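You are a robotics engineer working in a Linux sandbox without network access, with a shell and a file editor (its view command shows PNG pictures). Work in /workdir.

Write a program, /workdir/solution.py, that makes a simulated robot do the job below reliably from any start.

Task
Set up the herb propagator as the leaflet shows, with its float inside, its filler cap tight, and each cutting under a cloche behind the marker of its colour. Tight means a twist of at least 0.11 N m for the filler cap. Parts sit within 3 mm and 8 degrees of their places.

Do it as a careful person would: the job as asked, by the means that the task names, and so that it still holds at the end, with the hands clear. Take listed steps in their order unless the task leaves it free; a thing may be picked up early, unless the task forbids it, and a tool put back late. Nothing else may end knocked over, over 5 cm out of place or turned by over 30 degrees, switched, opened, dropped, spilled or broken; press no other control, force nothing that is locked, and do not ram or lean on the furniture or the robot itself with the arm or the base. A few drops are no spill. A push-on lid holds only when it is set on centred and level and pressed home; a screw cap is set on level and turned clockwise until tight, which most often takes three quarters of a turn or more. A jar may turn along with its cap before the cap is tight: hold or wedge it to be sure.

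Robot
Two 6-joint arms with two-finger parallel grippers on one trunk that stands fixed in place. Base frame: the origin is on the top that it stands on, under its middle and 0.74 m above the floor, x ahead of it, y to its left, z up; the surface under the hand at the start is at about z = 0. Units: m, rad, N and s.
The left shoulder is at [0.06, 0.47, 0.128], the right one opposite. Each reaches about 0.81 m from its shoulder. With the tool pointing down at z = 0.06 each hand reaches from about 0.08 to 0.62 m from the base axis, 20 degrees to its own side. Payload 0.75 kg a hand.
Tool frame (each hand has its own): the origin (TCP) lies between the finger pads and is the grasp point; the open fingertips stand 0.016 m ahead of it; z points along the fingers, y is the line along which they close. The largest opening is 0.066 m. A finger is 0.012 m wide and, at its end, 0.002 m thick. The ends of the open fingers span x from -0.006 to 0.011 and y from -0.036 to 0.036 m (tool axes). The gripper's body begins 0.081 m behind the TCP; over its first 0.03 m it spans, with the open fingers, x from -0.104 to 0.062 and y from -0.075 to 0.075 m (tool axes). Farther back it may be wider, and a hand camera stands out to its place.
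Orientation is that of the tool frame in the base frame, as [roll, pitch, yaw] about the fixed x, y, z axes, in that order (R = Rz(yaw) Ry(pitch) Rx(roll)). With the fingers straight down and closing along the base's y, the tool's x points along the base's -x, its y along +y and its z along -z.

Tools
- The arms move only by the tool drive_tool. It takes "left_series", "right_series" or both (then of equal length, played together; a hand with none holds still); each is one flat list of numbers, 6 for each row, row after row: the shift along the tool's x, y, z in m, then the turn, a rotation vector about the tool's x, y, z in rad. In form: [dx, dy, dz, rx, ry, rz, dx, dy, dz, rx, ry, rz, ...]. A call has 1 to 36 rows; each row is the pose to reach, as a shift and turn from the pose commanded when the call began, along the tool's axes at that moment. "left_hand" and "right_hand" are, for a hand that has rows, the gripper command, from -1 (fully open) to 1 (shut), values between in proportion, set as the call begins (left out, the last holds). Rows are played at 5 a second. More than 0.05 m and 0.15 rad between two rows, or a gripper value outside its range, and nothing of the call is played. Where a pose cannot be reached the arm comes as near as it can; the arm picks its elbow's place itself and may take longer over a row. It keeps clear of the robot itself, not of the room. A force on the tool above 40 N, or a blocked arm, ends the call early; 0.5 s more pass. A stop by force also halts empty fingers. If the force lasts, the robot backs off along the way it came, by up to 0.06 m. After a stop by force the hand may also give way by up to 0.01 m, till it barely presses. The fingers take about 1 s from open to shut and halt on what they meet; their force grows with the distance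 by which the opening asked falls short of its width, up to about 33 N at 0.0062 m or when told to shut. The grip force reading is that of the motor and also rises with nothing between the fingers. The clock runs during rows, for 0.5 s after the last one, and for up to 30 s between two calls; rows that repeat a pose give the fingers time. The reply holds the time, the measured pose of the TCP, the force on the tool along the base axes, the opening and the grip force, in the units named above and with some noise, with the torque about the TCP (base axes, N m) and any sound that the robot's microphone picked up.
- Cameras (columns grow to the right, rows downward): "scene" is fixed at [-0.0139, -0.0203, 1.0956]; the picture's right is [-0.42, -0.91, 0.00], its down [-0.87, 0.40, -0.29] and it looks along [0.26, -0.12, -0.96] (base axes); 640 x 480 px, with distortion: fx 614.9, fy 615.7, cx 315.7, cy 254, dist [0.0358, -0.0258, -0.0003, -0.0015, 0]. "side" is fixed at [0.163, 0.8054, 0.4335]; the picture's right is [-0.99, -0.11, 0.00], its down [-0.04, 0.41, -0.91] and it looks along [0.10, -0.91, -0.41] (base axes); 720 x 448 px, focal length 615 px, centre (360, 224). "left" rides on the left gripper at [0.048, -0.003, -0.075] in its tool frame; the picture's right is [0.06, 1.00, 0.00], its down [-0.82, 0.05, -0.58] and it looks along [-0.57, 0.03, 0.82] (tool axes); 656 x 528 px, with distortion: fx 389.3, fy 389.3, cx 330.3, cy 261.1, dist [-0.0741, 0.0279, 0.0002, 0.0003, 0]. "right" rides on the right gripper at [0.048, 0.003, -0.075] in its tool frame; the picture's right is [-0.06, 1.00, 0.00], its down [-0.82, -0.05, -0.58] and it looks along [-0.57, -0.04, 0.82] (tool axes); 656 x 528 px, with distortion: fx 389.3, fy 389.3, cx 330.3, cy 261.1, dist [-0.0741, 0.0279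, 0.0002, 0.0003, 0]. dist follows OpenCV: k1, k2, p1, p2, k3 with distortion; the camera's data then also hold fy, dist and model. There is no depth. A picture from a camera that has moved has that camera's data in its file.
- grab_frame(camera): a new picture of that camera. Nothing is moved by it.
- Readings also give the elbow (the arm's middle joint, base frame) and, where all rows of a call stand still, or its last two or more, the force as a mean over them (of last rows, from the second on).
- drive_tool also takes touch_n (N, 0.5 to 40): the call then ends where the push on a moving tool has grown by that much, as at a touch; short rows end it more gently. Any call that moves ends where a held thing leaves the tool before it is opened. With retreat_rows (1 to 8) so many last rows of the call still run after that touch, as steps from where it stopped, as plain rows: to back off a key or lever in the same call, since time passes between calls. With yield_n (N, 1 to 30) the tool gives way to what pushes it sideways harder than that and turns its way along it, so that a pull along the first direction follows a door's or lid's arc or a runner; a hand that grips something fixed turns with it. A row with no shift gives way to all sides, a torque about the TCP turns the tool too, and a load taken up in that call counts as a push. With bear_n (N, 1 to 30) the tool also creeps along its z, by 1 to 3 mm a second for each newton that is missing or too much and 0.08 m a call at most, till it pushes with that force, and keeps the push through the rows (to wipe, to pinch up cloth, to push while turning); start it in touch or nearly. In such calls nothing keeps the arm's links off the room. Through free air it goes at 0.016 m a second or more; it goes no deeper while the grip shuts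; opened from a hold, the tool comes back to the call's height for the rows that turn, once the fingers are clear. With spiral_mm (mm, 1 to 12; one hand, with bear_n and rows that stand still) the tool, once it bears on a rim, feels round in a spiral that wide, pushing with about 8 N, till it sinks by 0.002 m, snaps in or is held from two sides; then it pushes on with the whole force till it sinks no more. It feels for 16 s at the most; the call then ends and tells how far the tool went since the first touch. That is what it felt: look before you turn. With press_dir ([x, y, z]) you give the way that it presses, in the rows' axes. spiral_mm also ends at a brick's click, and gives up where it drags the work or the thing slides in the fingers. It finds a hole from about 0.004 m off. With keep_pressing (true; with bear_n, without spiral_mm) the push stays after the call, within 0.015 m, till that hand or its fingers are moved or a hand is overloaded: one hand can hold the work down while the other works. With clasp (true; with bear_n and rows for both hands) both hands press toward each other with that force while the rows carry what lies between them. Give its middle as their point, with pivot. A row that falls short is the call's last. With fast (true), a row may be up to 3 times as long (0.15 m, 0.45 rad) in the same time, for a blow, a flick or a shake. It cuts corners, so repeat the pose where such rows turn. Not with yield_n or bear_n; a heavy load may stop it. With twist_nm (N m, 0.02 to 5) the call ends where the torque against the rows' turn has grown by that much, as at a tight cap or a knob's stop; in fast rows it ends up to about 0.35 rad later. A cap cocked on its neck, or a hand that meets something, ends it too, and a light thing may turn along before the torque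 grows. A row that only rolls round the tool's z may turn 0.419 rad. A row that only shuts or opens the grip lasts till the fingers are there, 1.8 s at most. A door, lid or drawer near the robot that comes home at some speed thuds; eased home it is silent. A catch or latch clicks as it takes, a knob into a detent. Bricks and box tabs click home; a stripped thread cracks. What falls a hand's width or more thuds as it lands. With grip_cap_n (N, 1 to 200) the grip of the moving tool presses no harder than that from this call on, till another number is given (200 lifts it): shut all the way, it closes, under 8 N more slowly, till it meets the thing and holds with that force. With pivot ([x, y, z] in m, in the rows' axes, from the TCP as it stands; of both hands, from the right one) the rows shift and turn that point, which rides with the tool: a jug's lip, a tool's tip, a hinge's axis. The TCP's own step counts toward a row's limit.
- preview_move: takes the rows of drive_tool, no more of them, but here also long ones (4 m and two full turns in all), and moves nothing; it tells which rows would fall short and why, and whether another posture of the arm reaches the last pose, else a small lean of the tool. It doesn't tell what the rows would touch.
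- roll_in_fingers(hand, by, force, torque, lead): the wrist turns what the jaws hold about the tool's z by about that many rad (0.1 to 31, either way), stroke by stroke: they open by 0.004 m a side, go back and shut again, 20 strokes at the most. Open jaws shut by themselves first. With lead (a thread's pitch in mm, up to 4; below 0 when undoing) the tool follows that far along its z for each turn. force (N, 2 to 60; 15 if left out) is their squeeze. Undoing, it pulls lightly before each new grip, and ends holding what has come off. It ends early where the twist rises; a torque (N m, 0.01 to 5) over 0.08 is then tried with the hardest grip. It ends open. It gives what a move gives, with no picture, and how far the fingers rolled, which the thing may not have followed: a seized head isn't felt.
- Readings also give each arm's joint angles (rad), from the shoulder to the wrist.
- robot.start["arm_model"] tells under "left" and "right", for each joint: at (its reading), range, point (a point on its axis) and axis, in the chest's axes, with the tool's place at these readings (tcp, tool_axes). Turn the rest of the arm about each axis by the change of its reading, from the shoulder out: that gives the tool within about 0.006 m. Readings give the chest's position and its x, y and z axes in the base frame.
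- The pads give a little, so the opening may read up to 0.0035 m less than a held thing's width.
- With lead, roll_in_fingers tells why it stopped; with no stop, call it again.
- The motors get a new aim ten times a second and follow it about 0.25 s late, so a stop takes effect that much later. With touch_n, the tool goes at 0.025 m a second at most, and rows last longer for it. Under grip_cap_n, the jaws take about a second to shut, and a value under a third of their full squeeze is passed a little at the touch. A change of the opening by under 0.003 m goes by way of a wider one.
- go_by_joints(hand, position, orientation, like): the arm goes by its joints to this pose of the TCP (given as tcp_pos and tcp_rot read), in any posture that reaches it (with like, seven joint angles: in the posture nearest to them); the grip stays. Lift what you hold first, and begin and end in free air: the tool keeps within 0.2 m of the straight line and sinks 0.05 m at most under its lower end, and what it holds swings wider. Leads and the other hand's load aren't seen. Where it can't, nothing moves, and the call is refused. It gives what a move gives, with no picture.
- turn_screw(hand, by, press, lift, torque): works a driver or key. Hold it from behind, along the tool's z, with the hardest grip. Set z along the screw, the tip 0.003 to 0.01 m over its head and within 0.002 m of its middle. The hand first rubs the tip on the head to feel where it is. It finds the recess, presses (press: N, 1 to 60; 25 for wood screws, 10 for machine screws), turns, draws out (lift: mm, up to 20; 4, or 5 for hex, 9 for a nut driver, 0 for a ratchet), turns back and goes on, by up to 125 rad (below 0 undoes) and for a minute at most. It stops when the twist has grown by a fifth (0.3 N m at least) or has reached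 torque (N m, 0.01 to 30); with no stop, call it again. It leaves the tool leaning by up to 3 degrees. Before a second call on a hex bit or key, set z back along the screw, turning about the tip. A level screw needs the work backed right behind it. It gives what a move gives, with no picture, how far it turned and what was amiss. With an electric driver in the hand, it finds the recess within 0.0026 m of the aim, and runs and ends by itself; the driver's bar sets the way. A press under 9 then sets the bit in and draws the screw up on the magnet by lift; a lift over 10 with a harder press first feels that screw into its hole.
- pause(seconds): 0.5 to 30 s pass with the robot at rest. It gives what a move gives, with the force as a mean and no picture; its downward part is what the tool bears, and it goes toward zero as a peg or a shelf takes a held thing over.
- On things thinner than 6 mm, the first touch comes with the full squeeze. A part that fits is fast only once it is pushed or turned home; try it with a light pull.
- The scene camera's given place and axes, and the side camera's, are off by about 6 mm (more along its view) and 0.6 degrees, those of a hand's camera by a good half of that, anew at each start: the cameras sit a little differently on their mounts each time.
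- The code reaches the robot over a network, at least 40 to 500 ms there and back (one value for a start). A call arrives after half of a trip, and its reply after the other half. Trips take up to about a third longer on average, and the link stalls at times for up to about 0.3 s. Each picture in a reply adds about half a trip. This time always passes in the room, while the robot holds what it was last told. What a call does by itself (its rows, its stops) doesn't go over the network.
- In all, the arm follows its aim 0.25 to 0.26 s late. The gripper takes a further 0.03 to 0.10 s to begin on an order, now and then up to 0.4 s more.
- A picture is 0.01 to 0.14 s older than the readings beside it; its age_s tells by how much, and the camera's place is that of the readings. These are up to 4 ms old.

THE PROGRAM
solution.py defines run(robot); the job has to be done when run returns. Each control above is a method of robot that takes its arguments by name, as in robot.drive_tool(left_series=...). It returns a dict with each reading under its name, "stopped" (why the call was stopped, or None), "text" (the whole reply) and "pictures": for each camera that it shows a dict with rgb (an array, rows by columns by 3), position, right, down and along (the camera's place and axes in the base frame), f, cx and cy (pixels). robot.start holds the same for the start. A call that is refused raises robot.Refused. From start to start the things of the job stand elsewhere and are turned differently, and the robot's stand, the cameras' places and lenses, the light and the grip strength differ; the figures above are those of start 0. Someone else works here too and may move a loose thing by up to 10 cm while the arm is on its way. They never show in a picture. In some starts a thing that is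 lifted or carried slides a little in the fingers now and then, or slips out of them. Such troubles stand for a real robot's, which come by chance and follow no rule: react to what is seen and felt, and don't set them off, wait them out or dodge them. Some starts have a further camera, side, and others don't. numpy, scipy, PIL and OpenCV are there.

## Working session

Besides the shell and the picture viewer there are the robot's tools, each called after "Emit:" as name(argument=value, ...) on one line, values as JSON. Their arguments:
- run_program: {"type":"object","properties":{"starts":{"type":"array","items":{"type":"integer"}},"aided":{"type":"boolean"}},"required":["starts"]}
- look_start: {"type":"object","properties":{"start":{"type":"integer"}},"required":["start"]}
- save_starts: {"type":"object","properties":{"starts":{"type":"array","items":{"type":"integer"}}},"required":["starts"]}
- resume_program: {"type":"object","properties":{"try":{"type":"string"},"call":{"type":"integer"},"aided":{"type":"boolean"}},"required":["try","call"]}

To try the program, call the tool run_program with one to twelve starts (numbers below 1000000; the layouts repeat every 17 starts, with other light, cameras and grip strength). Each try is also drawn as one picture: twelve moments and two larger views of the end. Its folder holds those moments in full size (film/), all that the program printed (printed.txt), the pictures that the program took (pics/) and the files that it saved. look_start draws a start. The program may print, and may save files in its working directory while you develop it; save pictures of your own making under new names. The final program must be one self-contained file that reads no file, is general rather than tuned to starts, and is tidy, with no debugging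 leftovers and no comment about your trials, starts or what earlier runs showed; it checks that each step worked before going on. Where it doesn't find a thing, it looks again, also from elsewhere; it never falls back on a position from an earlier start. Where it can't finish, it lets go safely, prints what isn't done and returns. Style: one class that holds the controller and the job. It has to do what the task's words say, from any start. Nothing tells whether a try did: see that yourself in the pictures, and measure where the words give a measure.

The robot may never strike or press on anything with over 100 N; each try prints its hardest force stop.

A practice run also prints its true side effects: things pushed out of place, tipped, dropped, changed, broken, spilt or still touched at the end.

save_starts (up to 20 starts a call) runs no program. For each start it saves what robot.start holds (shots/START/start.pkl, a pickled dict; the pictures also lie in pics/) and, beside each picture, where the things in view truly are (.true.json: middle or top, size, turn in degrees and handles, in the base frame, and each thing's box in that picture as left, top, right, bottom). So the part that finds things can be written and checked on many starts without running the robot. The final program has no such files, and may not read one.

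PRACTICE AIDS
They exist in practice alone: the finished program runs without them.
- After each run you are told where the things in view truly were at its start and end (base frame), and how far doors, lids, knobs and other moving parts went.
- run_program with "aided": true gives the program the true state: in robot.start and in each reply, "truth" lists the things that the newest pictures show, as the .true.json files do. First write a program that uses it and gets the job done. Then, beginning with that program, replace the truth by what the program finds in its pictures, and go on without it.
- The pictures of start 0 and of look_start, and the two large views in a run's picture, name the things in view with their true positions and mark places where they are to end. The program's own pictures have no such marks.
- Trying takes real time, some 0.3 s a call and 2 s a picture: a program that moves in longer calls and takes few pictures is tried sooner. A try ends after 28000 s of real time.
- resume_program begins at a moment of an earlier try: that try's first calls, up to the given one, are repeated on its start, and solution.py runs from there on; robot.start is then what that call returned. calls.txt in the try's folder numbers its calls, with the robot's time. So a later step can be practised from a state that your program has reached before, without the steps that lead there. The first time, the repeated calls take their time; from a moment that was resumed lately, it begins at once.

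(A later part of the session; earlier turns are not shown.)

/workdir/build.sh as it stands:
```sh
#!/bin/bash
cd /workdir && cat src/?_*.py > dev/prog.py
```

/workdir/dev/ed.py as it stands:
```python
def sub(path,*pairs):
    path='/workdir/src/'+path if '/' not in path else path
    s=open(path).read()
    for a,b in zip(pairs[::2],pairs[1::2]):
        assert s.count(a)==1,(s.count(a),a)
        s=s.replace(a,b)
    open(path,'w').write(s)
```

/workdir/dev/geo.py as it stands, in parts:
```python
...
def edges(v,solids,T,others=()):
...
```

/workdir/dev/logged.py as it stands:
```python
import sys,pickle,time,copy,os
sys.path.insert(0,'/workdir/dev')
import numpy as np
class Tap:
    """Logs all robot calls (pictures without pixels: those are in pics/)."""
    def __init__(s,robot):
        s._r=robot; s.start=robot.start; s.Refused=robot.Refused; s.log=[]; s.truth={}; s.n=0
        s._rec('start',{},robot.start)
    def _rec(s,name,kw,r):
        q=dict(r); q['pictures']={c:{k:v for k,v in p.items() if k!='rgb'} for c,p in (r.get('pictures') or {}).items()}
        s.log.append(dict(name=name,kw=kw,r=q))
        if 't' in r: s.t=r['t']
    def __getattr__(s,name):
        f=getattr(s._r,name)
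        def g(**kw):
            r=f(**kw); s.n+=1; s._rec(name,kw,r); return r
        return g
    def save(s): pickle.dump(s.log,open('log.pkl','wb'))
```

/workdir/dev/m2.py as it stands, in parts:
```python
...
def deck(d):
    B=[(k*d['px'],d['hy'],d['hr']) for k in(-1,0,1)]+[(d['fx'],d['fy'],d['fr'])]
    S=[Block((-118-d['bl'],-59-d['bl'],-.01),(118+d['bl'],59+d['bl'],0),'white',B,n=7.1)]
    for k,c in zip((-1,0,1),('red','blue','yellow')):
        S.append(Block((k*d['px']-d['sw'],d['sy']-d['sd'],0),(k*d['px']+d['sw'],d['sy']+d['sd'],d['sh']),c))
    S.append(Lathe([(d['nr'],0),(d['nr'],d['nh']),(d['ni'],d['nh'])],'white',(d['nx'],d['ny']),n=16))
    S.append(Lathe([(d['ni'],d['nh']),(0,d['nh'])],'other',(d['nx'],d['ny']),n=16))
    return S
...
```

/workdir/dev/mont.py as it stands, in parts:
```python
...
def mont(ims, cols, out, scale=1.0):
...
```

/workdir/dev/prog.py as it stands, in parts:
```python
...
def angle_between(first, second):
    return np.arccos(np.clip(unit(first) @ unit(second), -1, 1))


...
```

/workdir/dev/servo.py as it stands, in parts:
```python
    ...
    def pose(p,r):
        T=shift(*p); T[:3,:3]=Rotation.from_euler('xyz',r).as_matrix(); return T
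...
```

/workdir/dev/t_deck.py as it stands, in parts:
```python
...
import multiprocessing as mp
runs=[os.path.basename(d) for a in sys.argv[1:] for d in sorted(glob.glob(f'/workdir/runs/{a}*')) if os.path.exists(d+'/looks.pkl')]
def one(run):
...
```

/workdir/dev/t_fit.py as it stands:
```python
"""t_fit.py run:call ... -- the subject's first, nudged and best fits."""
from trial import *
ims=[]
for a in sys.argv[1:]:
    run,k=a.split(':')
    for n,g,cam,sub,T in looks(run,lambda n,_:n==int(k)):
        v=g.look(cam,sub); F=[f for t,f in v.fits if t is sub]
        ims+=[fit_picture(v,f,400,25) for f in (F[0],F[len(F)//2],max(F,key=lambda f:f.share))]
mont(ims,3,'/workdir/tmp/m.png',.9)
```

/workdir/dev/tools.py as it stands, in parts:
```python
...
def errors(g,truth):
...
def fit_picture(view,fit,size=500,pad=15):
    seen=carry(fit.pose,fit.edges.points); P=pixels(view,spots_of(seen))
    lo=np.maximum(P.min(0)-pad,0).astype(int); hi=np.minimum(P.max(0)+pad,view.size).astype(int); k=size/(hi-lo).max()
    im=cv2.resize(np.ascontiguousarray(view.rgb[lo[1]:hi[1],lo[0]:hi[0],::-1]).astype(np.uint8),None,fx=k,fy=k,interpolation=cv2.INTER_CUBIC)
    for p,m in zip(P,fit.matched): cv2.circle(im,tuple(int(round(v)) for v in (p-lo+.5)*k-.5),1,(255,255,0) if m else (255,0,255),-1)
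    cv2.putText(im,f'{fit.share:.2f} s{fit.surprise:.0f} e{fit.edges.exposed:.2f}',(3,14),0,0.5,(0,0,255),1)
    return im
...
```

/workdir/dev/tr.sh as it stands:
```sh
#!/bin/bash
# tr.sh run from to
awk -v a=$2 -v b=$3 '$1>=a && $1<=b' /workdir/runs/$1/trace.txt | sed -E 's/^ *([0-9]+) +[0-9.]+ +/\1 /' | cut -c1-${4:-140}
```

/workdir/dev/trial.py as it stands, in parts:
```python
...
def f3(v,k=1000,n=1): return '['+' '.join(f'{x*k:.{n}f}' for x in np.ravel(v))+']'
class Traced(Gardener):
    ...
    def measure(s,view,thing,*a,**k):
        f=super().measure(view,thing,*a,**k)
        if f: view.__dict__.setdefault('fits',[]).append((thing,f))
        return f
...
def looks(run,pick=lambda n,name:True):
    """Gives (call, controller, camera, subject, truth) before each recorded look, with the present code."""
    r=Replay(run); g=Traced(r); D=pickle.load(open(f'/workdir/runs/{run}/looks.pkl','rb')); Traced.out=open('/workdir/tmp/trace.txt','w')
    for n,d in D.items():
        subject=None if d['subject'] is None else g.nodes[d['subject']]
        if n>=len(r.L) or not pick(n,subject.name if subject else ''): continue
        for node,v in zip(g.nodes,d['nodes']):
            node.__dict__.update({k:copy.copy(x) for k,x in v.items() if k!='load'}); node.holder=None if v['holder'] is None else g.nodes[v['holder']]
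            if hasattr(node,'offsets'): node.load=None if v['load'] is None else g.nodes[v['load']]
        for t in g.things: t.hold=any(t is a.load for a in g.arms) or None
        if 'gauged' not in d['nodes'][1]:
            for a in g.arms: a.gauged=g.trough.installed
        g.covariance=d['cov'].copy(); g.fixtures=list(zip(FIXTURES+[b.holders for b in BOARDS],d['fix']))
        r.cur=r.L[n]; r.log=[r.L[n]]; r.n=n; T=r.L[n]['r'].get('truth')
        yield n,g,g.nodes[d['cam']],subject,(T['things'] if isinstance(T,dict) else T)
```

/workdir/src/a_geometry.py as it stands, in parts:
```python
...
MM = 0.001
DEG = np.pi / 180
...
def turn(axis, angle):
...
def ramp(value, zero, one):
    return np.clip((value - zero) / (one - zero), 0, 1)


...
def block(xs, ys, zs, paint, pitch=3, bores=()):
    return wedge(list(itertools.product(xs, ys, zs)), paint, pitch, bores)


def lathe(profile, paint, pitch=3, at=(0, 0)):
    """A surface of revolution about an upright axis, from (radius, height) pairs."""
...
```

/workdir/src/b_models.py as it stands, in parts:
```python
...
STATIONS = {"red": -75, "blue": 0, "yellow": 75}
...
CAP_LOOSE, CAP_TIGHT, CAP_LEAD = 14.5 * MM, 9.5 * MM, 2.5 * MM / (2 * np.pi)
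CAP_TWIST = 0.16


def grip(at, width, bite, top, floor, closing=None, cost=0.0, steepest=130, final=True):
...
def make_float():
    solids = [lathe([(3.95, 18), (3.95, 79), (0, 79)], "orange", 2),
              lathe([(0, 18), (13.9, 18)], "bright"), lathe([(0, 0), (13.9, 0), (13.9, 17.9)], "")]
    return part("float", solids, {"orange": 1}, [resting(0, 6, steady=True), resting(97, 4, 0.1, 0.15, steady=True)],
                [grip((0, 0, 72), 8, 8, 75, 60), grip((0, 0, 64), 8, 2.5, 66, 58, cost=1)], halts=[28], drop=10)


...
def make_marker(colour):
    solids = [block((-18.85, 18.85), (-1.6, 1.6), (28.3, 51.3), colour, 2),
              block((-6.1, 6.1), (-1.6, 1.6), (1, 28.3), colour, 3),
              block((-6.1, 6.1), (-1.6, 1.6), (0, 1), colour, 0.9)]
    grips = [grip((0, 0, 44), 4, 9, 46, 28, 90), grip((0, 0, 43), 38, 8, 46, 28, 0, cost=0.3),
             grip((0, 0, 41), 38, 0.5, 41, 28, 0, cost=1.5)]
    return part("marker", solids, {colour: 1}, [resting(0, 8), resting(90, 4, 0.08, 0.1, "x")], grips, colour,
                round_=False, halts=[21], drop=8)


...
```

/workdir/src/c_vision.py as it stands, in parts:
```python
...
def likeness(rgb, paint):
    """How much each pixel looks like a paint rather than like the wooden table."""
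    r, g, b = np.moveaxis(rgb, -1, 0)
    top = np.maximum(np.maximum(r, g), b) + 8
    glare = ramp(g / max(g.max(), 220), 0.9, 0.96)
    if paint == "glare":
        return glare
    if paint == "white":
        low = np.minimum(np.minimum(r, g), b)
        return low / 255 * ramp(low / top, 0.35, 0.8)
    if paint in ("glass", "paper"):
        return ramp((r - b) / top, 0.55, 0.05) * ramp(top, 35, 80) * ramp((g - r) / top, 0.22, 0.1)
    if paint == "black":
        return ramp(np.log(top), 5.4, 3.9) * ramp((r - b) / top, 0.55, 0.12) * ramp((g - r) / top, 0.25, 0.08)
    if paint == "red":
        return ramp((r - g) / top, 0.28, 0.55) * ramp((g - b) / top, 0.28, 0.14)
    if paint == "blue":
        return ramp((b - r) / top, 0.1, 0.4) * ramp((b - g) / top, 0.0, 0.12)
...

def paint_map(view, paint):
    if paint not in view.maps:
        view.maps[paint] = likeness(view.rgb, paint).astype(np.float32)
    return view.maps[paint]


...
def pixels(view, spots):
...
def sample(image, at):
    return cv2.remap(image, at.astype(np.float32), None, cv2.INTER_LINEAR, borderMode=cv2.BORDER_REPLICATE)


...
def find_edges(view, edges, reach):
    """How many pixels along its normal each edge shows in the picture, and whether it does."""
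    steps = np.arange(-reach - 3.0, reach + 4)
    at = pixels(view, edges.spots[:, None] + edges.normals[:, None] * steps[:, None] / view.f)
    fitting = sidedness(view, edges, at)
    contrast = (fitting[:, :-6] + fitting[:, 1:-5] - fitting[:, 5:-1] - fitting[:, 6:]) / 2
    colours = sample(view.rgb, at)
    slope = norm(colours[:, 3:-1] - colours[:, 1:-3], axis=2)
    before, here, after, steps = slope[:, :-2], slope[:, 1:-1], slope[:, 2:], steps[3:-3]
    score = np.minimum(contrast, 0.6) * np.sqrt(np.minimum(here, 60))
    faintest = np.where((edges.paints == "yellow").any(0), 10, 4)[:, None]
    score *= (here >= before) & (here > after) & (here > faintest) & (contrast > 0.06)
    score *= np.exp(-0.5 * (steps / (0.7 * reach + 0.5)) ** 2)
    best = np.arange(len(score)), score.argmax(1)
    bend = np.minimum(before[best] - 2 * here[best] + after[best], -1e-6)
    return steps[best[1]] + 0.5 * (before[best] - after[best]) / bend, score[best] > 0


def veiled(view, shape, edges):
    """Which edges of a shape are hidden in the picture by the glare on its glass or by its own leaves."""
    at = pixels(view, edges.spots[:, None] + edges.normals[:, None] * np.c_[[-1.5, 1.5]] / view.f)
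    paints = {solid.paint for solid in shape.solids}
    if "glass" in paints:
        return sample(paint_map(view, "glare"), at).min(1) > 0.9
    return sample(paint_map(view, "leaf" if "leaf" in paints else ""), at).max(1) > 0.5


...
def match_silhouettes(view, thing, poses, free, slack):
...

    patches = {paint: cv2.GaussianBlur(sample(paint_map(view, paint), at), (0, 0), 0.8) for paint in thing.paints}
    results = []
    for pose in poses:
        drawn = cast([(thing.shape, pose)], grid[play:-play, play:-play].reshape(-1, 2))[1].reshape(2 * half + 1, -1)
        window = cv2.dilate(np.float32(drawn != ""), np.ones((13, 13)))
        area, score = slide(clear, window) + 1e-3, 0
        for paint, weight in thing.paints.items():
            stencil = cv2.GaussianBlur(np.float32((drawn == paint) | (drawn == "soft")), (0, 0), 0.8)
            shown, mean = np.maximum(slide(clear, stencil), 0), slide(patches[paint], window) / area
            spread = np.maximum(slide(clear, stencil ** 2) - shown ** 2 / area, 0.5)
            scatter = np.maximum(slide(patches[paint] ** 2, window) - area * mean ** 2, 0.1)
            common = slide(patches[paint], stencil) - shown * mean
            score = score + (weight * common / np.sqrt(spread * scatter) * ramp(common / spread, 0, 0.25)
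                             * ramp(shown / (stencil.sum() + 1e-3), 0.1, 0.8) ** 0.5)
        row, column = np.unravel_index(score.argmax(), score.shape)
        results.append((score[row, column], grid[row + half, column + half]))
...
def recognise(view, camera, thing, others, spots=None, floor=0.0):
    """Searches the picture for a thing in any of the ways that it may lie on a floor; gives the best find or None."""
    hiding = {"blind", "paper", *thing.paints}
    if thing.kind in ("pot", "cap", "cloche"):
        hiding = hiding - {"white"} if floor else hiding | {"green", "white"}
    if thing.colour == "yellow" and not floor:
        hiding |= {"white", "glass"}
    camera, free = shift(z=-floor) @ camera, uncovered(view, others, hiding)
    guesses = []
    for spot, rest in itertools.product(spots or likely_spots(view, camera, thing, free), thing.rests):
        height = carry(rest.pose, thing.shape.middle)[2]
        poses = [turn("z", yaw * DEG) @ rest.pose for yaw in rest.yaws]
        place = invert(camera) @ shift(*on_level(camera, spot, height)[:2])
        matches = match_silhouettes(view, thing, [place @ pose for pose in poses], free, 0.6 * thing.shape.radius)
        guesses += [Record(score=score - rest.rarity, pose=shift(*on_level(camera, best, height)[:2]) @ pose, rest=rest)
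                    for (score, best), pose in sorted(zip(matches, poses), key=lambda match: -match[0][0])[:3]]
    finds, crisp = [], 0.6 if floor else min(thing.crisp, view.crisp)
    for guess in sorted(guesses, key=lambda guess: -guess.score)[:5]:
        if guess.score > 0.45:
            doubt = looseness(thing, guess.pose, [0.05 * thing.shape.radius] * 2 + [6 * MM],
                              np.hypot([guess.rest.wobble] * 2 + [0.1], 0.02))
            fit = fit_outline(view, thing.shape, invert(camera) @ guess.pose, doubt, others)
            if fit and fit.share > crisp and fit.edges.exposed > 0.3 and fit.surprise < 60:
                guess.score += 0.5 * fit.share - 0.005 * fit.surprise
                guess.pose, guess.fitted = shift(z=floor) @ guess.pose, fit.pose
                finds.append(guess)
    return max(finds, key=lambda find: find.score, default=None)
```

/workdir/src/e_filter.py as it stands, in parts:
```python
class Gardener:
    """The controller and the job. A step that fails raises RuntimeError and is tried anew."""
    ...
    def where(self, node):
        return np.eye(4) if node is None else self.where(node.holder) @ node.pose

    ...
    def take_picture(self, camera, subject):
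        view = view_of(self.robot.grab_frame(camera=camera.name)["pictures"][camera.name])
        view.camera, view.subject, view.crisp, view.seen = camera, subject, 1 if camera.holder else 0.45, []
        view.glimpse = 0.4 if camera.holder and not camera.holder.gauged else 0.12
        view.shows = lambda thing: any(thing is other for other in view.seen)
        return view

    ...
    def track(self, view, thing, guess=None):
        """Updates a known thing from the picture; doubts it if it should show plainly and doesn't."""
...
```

View /workdir/tmp/m.png

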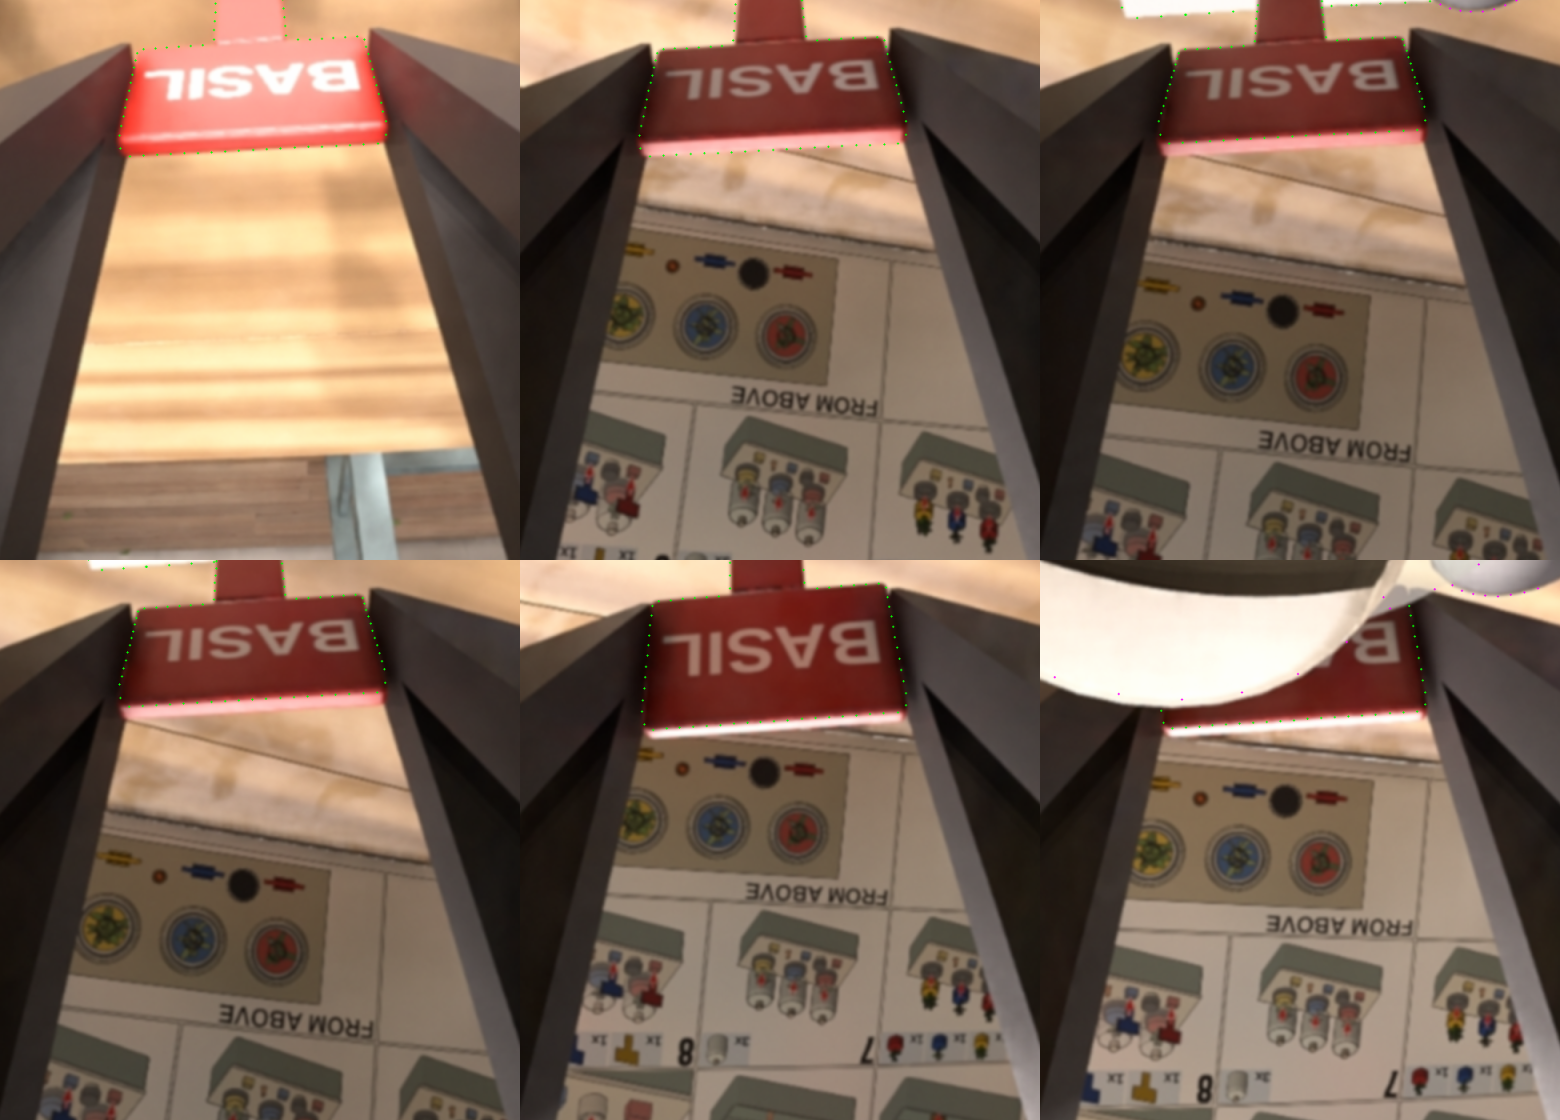

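```bash
cd /workdir/dev && python t_fit.py 027_start108:758 027_start108:764 027_start108:790 027_start122:739 2>&1 | tail -3; ./tr.sh 027_start122 730 775 260 | grep -v "step [lr]\|travel" | sed -E 's/( yellow marker:[^ ]+)( yellow marker:[^ ]+)+/\1 .../'; grep -n "look" ../runs/027_start122/trace.txt | awk '$2>=730 && $2<=775 {print $2, $(NF-3), $(NF-2),$(NF-1),$NF}'
```

```text
731 look#151 right  yellow marker:0.97/s1/e0.78 chg[0.2 0.2 0.1] tilt1.4 ERR[1.8 2.3 -0.8]0
734 look#152 right  deck:0.92/s0/e0.25 yellow marker:0.43/s0/e0.99X ...
736 look#153 right  deck:0.92/s0/e0.24 yellow marker:0.81/s0/e0.73 ...
744 advance left 14.2
745 look#154 right  deck:0.96/s1/e0.23 yellow marker:0.71/s2/e0.77 ...
745 TROUBLE Setback: the yellow marker doesn't go into its place.
745 == SNAP put the red marker in cpu 116
748 PLAN yellow marker right HELD 1.7 seat [291 -123 139]
751 look#155 right  deck:0.87/s0/e0.25 yellow marker:0.82/s0/e1.00 ...
755 look#156 right  deck:0.94/s0/e0.24 yellow marker:0.93/s0/e0.75 chg[0.0 -0.0 -0.0] tilt0.2 ERR[2.5 2.4 -2.1]-5
757 advance left 15.1
758 look#157 right  deck:0.95/s0/e0.24 yellow marker:0.76/s1/e0.73 ...
758 TROUBLE Setback: the yellow marker doesn't go into its place.
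758 == SNAP put the red marker in cpu 128
761 PLAN yellow marker right HELD 3.2 seat [289 -123 139]
764 look#158 right  deck:0.90/s0/e0.24 yellow marker:0.82/s0/e1.00 ...
768 look#159 right  deck:0.89/s2/e0.24 yellow marker:0.94/s0/e0.75 chg[-0.0 0.1 -0.0] tilt0.4 ERR[2.1 2.2 -1.8]-4
731 tilt1.4 ERR[1.8 2.3 -0.8]0
734 tilt1.2 ERR[0.6 2.3 -0.0]0
736 tilt5.1 ERR[2.7 1.9 -2.0]4
745 tilt6.8 ERR[2.1 2.2 -1.8]-4
751 tilt0.0 ERR[2.5 2.2 -1.6]-4
755 tilt0.2 ERR[2.5 2.4 -2.1]-5
758 tilt3.2 ERR[2.7 1.9 -2.2]-4
764 tilt0.1 ERR[2.0 2.1 -1.2]-4
768 tilt0.4 ERR[2.1 2.2 -1.8]-4
```

View /workdir/tmp/m.png

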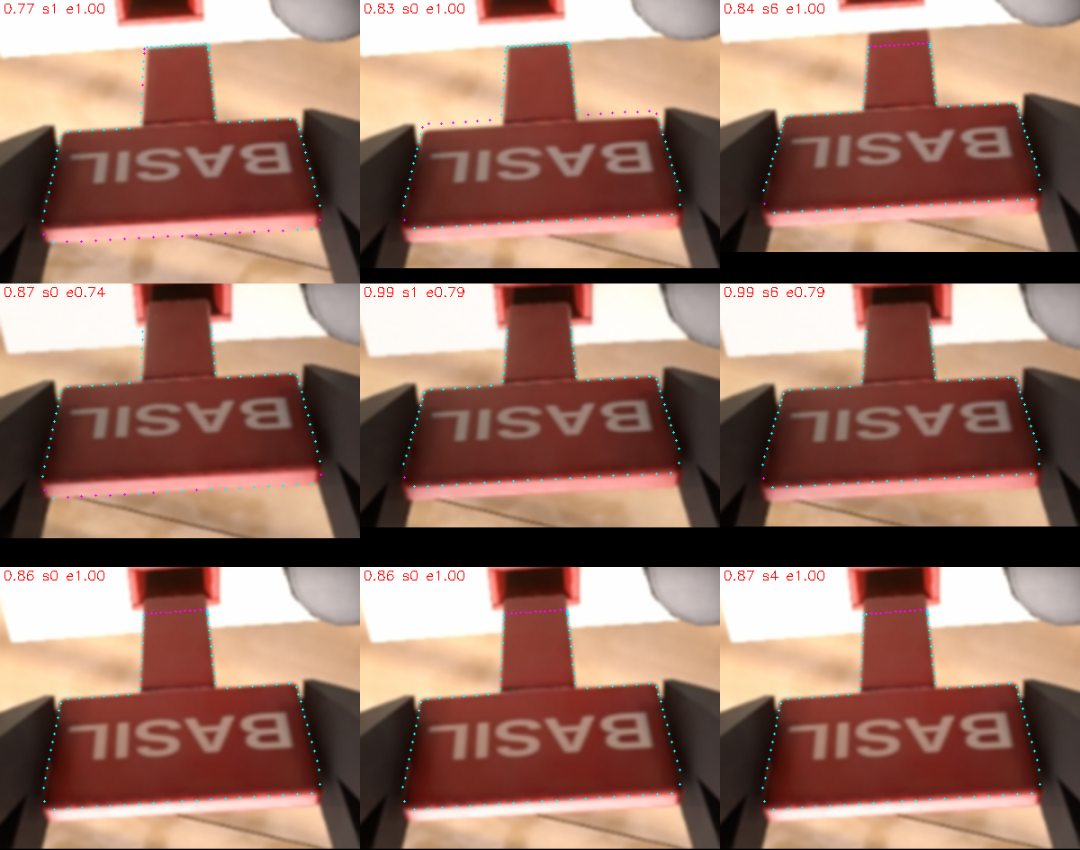

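```bash
cd /workdir/dev && cat > t_sub.py <<'EOF'
"""t_sub.py kind runs... -- replays each recorded look at a kind; share and tilt error of the subject."""
from trial import *
import multiprocessing as mp
kind=sys.argv[1]; runs=[os.path.basename(d) for a in sys.argv[2:] for d in sorted(glob.glob(f'/workdir/runs/{a}*')) if os.path.exists(d+'/looks.pkl')]
def one(run):
    R=[]; bad=[]
    for n,g,cam,sub,T in looks(run,lambda n,name:name.endswith(kind)):
        if not sub.found or not sub.confirmed: continue
        v=g.take_picture(cam,sub); best=[]
        if g.deck.found: g.track(v,g.deck)
        learn=g.learn; 
        g.track(v,sub); F=[f for t,f in getattr(v,'fits',[]) if t is sub]
        i=[t is sub for t in g.things].index(True); E=errors(g,T)
        if F and i in E:
            R.append((F[0].share,max(f.share for f in F),abs(E[i][1])))
            if abs(E[i][1])>2.9: bad.append('%d:%.0f'%(n,E[i][1]))
    R=np.array(R)
    return run+(' n%d first %.2f %.2f best %.2f %.2f %.2f tilt %.2f '%(len(R),*np.percentile(R[:,0],[20,50]),*np.percentile(R[:,1],[0,20,50]),R[:,2].mean())+' '.join(bad[:12]) if len(R) else '')
with mp.Pool(2) as p:
    for x in p.imap(one,runs): print(x,flush=True)
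EOF
time python t_sub.py marker 026 027 > /workdir/tmp/before_marker.txt; cat /workdir/tmp/before_marker.txt; python t_sub.py float 026 027 > /workdir/tmp/before_float.txt; cat /workdir/tmp/before_float.txt
```

```text
026_start103 n31 first 0.90 0.96 best 0.85 0.93 0.98 tilt 0.66 
026_start104 n27 first 0.77 0.93 best 0.89 0.93 0.98 tilt 1.92 627:4 636:4 662:5 664:4 704:4 708:4 731:5 734:3
026_start106 n67 first 0.91 0.96 best 0.46 0.93 0.97 tilt 0.85 
026_start108
026_start111 n27 first 0.88 0.98 best 0.94 0.97 0.98 tilt 1.51 833:5 875:3
026_start113 n27 first 0.90 0.96 best 0.86 0.92 0.96 tilt 0.75 
026_start116 n27 first 0.88 0.98 best 0.82 0.91 0.98 tilt 0.66 
026_start118 n31 first 0.94 0.98 best 0.90 0.97 1.00 tilt 0.58 
027_start106 n32 first 0.83 0.93 best 0.42 0.91 0.95 tilt 0.83 804:6
027_start108 n34 first 0.78 0.91 best 0.83 0.88 0.97 tilt 3.17 764:5 771:-5 777:-4 780:-5 784:-5 790:-3 792:-5 796:-5 802:-4 807:-4 810:-4 816:-5
027_start113
027_start120 n27 first 0.87 0.98 best 0.87 0.95 0.98 tilt 1.69 717:3 748:10 750:5
027_start121 n27 first 0.91 0.97 best 0.82 0.93 0.98 tilt 0.90 741:4
027_start122 n39 first 0.82 0.93 best 0.82 0.93 0.95 tilt 2.02 736:4 745:-4 751:-4 755:-5 758:-4 764:-4 768:-4 780:-5 782:-6 791:5 794:5 821:5
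027_start124 n27 first 0.94 0.98 best 0.88 0.96 1.00 tilt 0.86 1387:4
027_start126 n35 first 0.90 0.94 best 0.90 0.93 0.97 tilt 0.52 
026_start103 n8 first 0.86 0.90 best 0.83 0.86 0.90 tilt 0.42 
026_start104 n8 first 0.89 0.92 best 0.86 0.89 0.92 tilt 0.40 
026_start106 n8 first 0.83 0.89 best 0.82 0.83 0.89 tilt 0.58 
026_start108 n8 first 0.80 0.84 best 0.77 0.80 0.84 tilt 0.44 
026_start111 n8 first 0.79 0.88 best 0.70 0.79 0.88 tilt 0.48 
026_start113 n12 first 0.74 0.79 best 0.68 0.74 0.79 tilt 0.36 
026_start116 n8 first 0.78 0.86 best 0.71 0.78 0.86 tilt 0.24 
026_start118 n8 first 0.93 0.95 best 0.91 0.93 0.95 tilt 0.31 
027_start106 n8 first 0.85 0.89 best 0.79 0.85 0.89 tilt 0.43 
027_start108 n8 first 0.79 0.85 best 0.75 0.79 0.85 tilt 0.30 
027_start113 n17 first 0.55 0.69 best 0.33 0.64 0.69 tilt 2.23 164:-10 167:-4 184:4 201:3 215:11
027_start120 n8 first 0.79 0.82 best 0.73 0.79 0.82 tilt 0.37 
027_start121 n8 first 0.93 0.95 best 0.86 0.93 0.95 tilt 0.18 
027_start122 n8 first 0.85 0.90 best 0.79 0.85 0.90 tilt 0.29 
027_start124 n8 first 0.84 0.90 best 0.84 0.86 0.92 tilt 0.55 
027_start126 n8 first 0.86 0.89 best 0.79 0.86 0.89 tilt 0.34 
real	6m25.479s
user	12m21.699s
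sys	0m2.777s
```

```bash
cd /workdir/dev && python - <<'EOF'
from ed import sub
sub('a_geometry.py','"U6"','"U7"')
sub('c_vision.py',
'''def paint_map(view, paint):
    if paint''','''def paint_map(view, paint):
    paint = paint.rstrip(SHEEN)
    if paint''',
'''    score = np.minimum(contrast, 0.6)''','''    contrast = np.maximum(contrast, np.char.endswith(edges.paints, SHEEN).any(0)[:, None] * 0.2 * ramp(here, 10, 30))
    score = np.minimum(contrast, 0.6)''',
'''np.where((edges.paints == "yellow").any(0), 10, 4)''','''np.where(np.char.startswith(edges.paints, "yellow").any(0), 10, 4)''',
'np.float32((drawn == paint) | (drawn == "soft"))','np.float32(np.isin(drawn, (paint, paint + SHEEN, "soft")))',
'''        poses = [turn("z", yaw * DEG) @ rest.pose for yaw in rest.yaws]
''','''        if camera[2, 3] < height + 0.02:
            continue
        poses = [turn("z", yaw * DEG) @ rest.pose for yaw in rest.yaws]
''')
sub('b_models.py',
'CAP_TWIST = 0.16\n','CAP_TWIST = 0.16\nSHEEN = "*"  # marks a paint that changes with the light, so that any sharp edge beside it counts\n',
'''(28.3, 51.3), colour, 2),
''','''(28.3, 51.29), colour, 2),
              block((-18.85, 18.85), (-1.6, 1.6), (51.29, 51.3), colour + SHEEN, 99),
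''',
'''lathe([(0, 18), (13.9, 18)], "bright"), lathe([(0, 0), (13.9, 0), (13.9, 17.9)], "")]''',
'''lathe([(0, 18), (13.9, 18)], "bright" + SHEEN), lathe([(0, 0), (13.9, 0), (13.9, 17.9)], SHEEN)]''')
EOF
../build.sh; time python t_sub.py marker 026 027 ; python t_sub.py float 026 027
```

```text
026_start103 n31 first 0.73 0.81 best 0.70 0.79 0.93 tilt 0.68 641:3
026_start104 n27 first 0.70 0.89 best 0.76 0.89 0.95 tilt 1.49 636:4 664:4 708:4 731:4
026_start106 n67 first 0.77 0.91 best 0.36 0.84 0.93 tilt 0.89 978:-3
026_start108
026_start111 n27 first 0.79 0.93 best 0.70 0.90 0.96 tilt 1.44 833:5 842:3
026_start113 n27 first 0.78 0.90 best 0.77 0.92 0.96 tilt 1.29 787:4 811:5
026_start116 n27 first 0.79 0.93 best 0.83 0.91 0.97 tilt 0.90 761:3
026_start118 n31 first 0.83 0.93 best 0.64 0.87 0.94 tilt 0.52 
027_start106 n32 first 0.75 0.87 best 0.37 0.85 0.92 tilt 0.85 804:6
Still running in the background as job /tmp/bash_jobs.1000/e86514f8e0ad (pid 9444).
```

```bash
tail -n +10 /tmp/bash_jobs.1000/e86514f8e0ad/stdout; cd /workdir/dev; python - <<'EOF'
from trial import *
ims=[]
for run,ns in (('026_start103',None),('026_start113',(787,811)),('026_start104',(636,708))):
  k=0
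  for n,g,cam,sub,T in looks(run,lambda n,name:name.endswith('marker') and (ns is None or n in ns)):
    v=g.take_picture(cam,sub); f=g.measure(v,sub)
    if f and (ns or f.share<.8 and k<8): ims.append(fit_picture(v,f,400,25)); k+=1
mont(ims,4,'/workdir/tmp/m.png',.85)
EOF
```

```text
027_start108 n34 first 0.70 0.75 best 0.73 0.78 0.87 tilt 4.19 771:-5 777:-4 780:-5 784:-5 790:-3 792:-5 796:-5 802:-4 807:-4 810:-8 816:-5 822:-4
027_start113
027_start120 n27 first 0.78 0.92 best 0.86 0.92 0.96 tilt 1.26 748:9
027_start121 n27 first 0.93 0.97 best 0.91 0.93 0.97 tilt 0.80 
027_start122 n39 first 0.70 0.76 best 0.72 0.86 0.93 tilt 1.90 745:5 751:-4 755:-5 758:4 764:-4 768:-4 780:-6 782:-6 794:4 821:4 823:5
027_start124 n27 first 0.75 0.84 best 0.79 0.85 0.93 tilt 0.89 1322:4
027_start126 n35 first 0.78 0.95 best 0.76 0.92 0.96 tilt 0.84 739:-5
026_start103 n8 first 0.82 0.89 best 0.81 0.82 0.89 tilt 0.42 
026_start104 n8 first 0.85 0.88 best 0.78 0.85 0.88 tilt 0.38 
026_start106 n8 first 0.78 0.91 best 0.78 0.78 0.91 tilt 0.57 
026_start108 n8 first 0.84 0.85 best 0.67 0.84 0.85 tilt 0.45 
026_start111 n8 first 0.78 0.84 best 0.75 0.78 0.84 tilt 0.42 
026_start113 n12 first 0.78 0.83 best 0.77 0.79 0.84 tilt 0.42 
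026_start116 n8 first 0.77 0.88 best 0.72 0.77 0.88 tilt 0.23 
026_start118 n8 first 0.93 0.94 best 0.90 0.93 0.94 tilt 0.31 
027_start106 n8 first 0.83 0.89 best 0.77 0.83 0.89 tilt 0.42 
027_start108 n8 first 0.81 0.85 best 0.73 0.81 0.85 tilt 0.28 
027_start113 n17 first 0.70 0.78 best 0.40 0.70 0.78 tilt 2.25 164:-10 167:-4 184:4 201:3 215:11
027_start120 n8 first 0.79 0.82 best 0.78 0.79 0.82 tilt 0.37 
027_start121 n8 first 0.87 0.93 best 0.82 0.87 0.93 tilt 0.18 
027_start122 n8 first 0.85 0.86 best 0.82 0.85 0.86 tilt 0.35 
027_start124 n8 first 0.77 0.89 best 0.73 0.85 0.90 tilt 0.65 
027_start126 n8 first 0.85 0.90 best 0.80 0.85 0.90 tilt 0.33 
```

View /workdir/tmp/m.png

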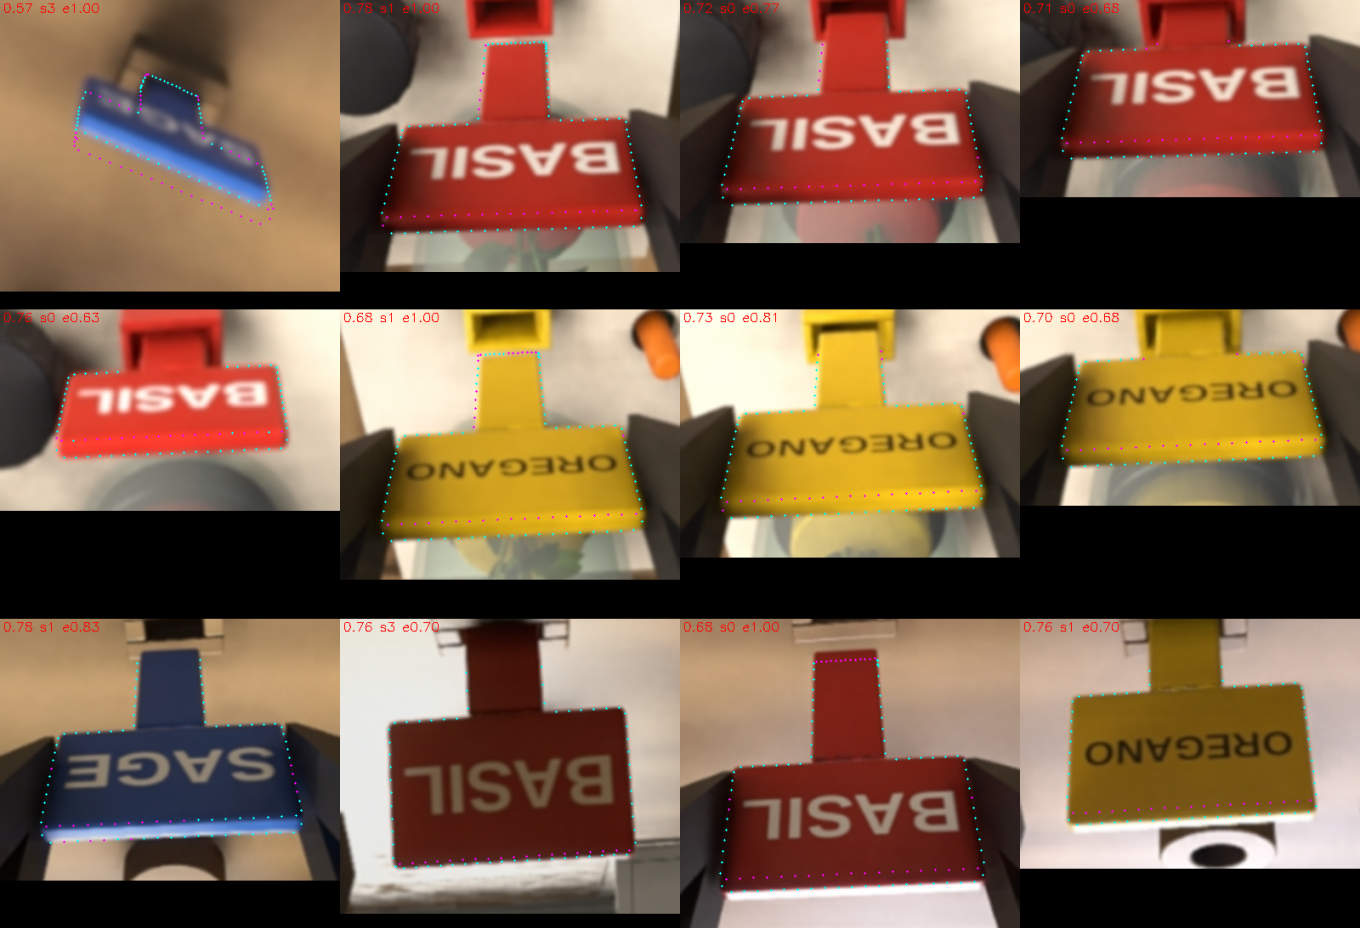

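```bash
cd /workdir/dev && python - <<'EOF'
from ed import sub
sub('a_geometry.py','"U7"','"U6"')
sub('c_vision.py',
'''    paint = paint.rstrip(SHEEN)
''','',
'''    contrast = np.maximum(contrast, np.char.endswith(edges.paints, SHEEN).any(0)[:, None] * 0.2 * ramp(here, 10, 30))
''','''    wooden = np.isin(edges.paints, ("wood", "bright")).any(0)[:, None]
    contrast = np.maximum(contrast, wooden * 0.2 * ramp(here, 10, 30))
''',
'''np.where(np.char.startswith(edges.paints, "yellow").any(0), 10, 4)''','''np.where((edges.paints == "yellow").any(0), 10, 4)''',
'np.float32(np.isin(drawn, (paint, paint + SHEEN, "soft")))','np.float32((drawn == paint) | (drawn == "soft"))',
'''    if paint == "white":
        low = np.minimum(np.minimum(r, g), b)
''','''    if paint == "sheen":
        return ramp(top / max(top.max(), 228), 0.88, 0.94) * ramp(low / top, 0.35, 0.5)
    if paint == "white":
''',
'''    top = np.maximum(np.maximum(r, g), b) + 8
''','''    low, top = np.minimum(np.minimum(r, g), b), np.maximum(np.maximum(r, g), b) + 8
''',
'''    """Which edges of a shape are hidden in the picture by the glare on its glass or by its own leaves."""
    at = pixels(view, edges.spots[:, None] + edges.normals[:, None] * np.c_[[-1.5, 1.5]] / view.f)
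    paints = {solid.paint for solid in shape.solids}
    if "glass" in paints:
        return sample(paint_map(view, "glare"), at).min(1) > 0.9
    return sample(paint_map(view, "leaf" if "leaf" in paints else ""), at).max(1) > 0.5
''','''    """Which edges of a shape are hidden by glare on its glass, by its own leaves or by the sheen on its top."""
    def beside(paint, gap):
        at = pixels(view, edges.spots[:, None] + edges.normals[:, None] * np.c_[[-gap, gap]] / view.f)
        return sample(paint_map(view, paint), at)

    paints = {solid.paint for solid in shape.solids}
    if "glass" in paints:
        return beside("glare", 1.5).min(1) > 0.9
    if paints <= set(STATIONS):
        return (beside("sheen", 2.5).max(1) > 0.5) & (edges.points[:, 2] > shape.skin[:, 2].max() - 0.1 * MM)
    return beside("leaf" if "leaf" in paints else "", 1.5).max(1) > 0.5
''')
sub('b_models.py',
'SHEEN = "*"  # marks a paint that changes with the light, so that any sharp edge beside it counts\n','',
'''(28.3, 51.29), colour, 2),
              block((-18.85, 18.85), (-1.6, 1.6), (51.29, 51.3), colour + SHEEN, 99),
''','''(28.3, 51.3), colour, 2),
''',
'''"bright" + SHEEN), lathe([(0, 0), (13.9, 0), (13.9, 17.9)], SHEEN)]''','''"bright"), lathe([(0, 0), (13.9, 0), (13.9, 17.9)], "wood")]''')
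EOF
../build.sh; time python t_sub.py marker 026_start104 026_start111 027_start108 027_start120 027_start122 026_start103
```

```text
026_start104 n27 first 0.75 0.90 best 0.84 0.91 0.94 tilt 1.35 664:4 708:4 731:5 734:3
026_start111 n27 first 0.83 0.87 best 0.84 0.85 0.96 tilt 1.22 842:3
027_start108 n34 first 0.73 0.84 best 0.59 0.83 0.88 tilt 3.02 771:-6 777:-4 780:-5 784:-5 790:-3 792:-5 796:-5 802:-4 807:-4 810:-4 816:-5 822:-4
027_start120 n27 first 0.82 0.90 best 0.82 0.86 0.95 tilt 1.38 748:10
027_start122 n39 first 0.74 0.84 best 0.74 0.82 0.87 tilt 2.04 745:-4 751:-4 755:-5 758:-5 764:-4 768:-4 780:-6 782:-5 791:5 794:5 802:3 821:5
026_start103 n31 first 0.85 0.93 best 0.81 0.87 0.94 tilt 0.67 
real	5m21.511s
user	10m4.834s
sys	0m1.453s
```

```bash
cd /workdir/dev && cat > t_seq.py <<'EOF'
"""t_seq.py run from to -- replays the looks at a subject in sequence, keeping its replayed pose."""
from trial import *
run,a,b=sys.argv[1],int(sys.argv[2]),int(sys.argv[3]); keep=None; ims=[]
for n,g,cam,sub,T in looks(run,lambda n,name:a<=n<=b):
    if keep and keep[0] is sub and keep[1] is sub.holder: sub.pose=keep[2]
    v=g.take_picture(cam,sub); g.track(v,g.deck); got=[]; real=Gardener.hunt
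    g.hunt=lambda *x:(got.append(real(g,*x)),got[-1])[1]
    g.track(v,sub); del g.hunt; F=[f for t,f in v.fits if t is sub]; best=(got or F)[0]
    E=errors(g,T)[[t is sub for t in g.things].index(True)]; keep=sub,sub.holder,sub.pose
    print(n,'first %.2f/e%.2f chosen %.2f/e%.2f max %.2f'%(F[0].share,F[0].edges.exposed,best.share,best.edges.exposed,max(f.share for f in F)),f3(E[0]),'%.1f'%E[1],'tilt %.1f'%np.degrees(angle_between(g.where(sub)[:3,2],Z)))
    ims.append(fit_picture(v,best,400,25))
mont(ims[:12],4,'/workdir/tmp/m.png',.8)
EOF
python t_seq.py 027_start108 755 797 & sleep 100; python t_seq.py 027_start122 731 783; wait
```

```text
755 first 0.84/e0.79 chosen 0.84/e0.79 max 0.84 [2.0 2.7 0.7] 1.1 tilt 1.1
758 first 0.87/e1.00 chosen 0.87/e1.00 max 0.87 [-0.1 3.4 0.6] -0.6 tilt 1.4
764 first 0.86/e0.74 chosen 0.86/e0.74 max 0.90 [0.5 3.1 0.1] -0.3 tilt 0.7
771 first 0.83/e0.70 chosen 0.83/e0.70 max 0.87 [1.1 3.1 -0.6] -1.6 tilt 4.4
777 first 0.91/e0.82 chosen 0.91/e0.82 max 0.91 [0.9 3.5 -1.0] -3.0 tilt 2.0
780 first 0.89/e0.74 chosen 0.89/e0.74 max 0.89 [0.7 3.9 -0.3] -3.9 tilt 1.1
784 first 0.89/e0.72 chosen 0.89/e0.72 max 0.89 [2.2 3.4 -0.6] -6.9 tilt 1.1
790 first 0.78/e1.00 chosen 0.78/e1.00 max 0.78 [1.6 4.2 -1.5] -2.6 tilt 1.4
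792 first 0.88/e0.77 chosen 0.88/e0.77 max 0.88 [1.3 3.8 -0.9] -3.7 tilt 1.3
796 first 0.87/e0.72 chosen 0.87/e0.72 max 0.87 [1.8 4.3 -1.8] -4.8 tilt 1.2
731 first 0.86/e0.81 chosen 0.86/e0.81 max 0.86 [1.8 2.3 -1.0] -0.7 tilt 0.3
734 first 0.49/e0.99 chosen 0.81/e1.00 max 0.84 [0.8 2.3 -0.4] 0.3 tilt 1.3
736 first 0.88/e0.75 chosen 0.88/e0.75 max 0.89 [1.5 1.9 -0.7] -0.5 tilt 0.5
745 first 0.60/e0.71 chosen 0.81/e0.71 max 0.81 [2.0 2.2 -1.7] -4.1 tilt 6.9
751 first 0.71/e1.00 chosen 0.71/e1.00 max 0.81 [2.5 2.2 -1.7] -3.8 tilt 0.2
755 first 0.84/e0.75 chosen 0.84/e0.75 max 0.94 [2.5 2.4 -2.2] -4.7 tilt 0.3
758 first 0.67/e0.73 chosen 0.85/e0.72 max 0.85 [2.6 1.9 -2.1] -4.2 tilt 2.8
764 first 0.71/e1.00 chosen 0.71/e1.00 max 0.75 [2.0 2.1 -1.2] -3.4 tilt 0.6
768 first 0.85/e0.77 chosen 0.85/e0.77 max 0.86 [2.2 2.1 -1.8] -3.3 tilt 0.7
777 first 0.79/e0.64 chosen 0.79/e0.64 max 0.83 [2.0 1.6 -1.3] -1.0 tilt 1.0
780 first 0.86/e0.62 chosen 0.86/e0.62 max 0.93 [2.2 2.2 -1.1] -5.6 tilt 0.4
782 first 0.86/e0.63 chosen 0.86/e0.63 max 0.90 [2.3 2.2 -0.8] -5.7 tilt 0.3
```

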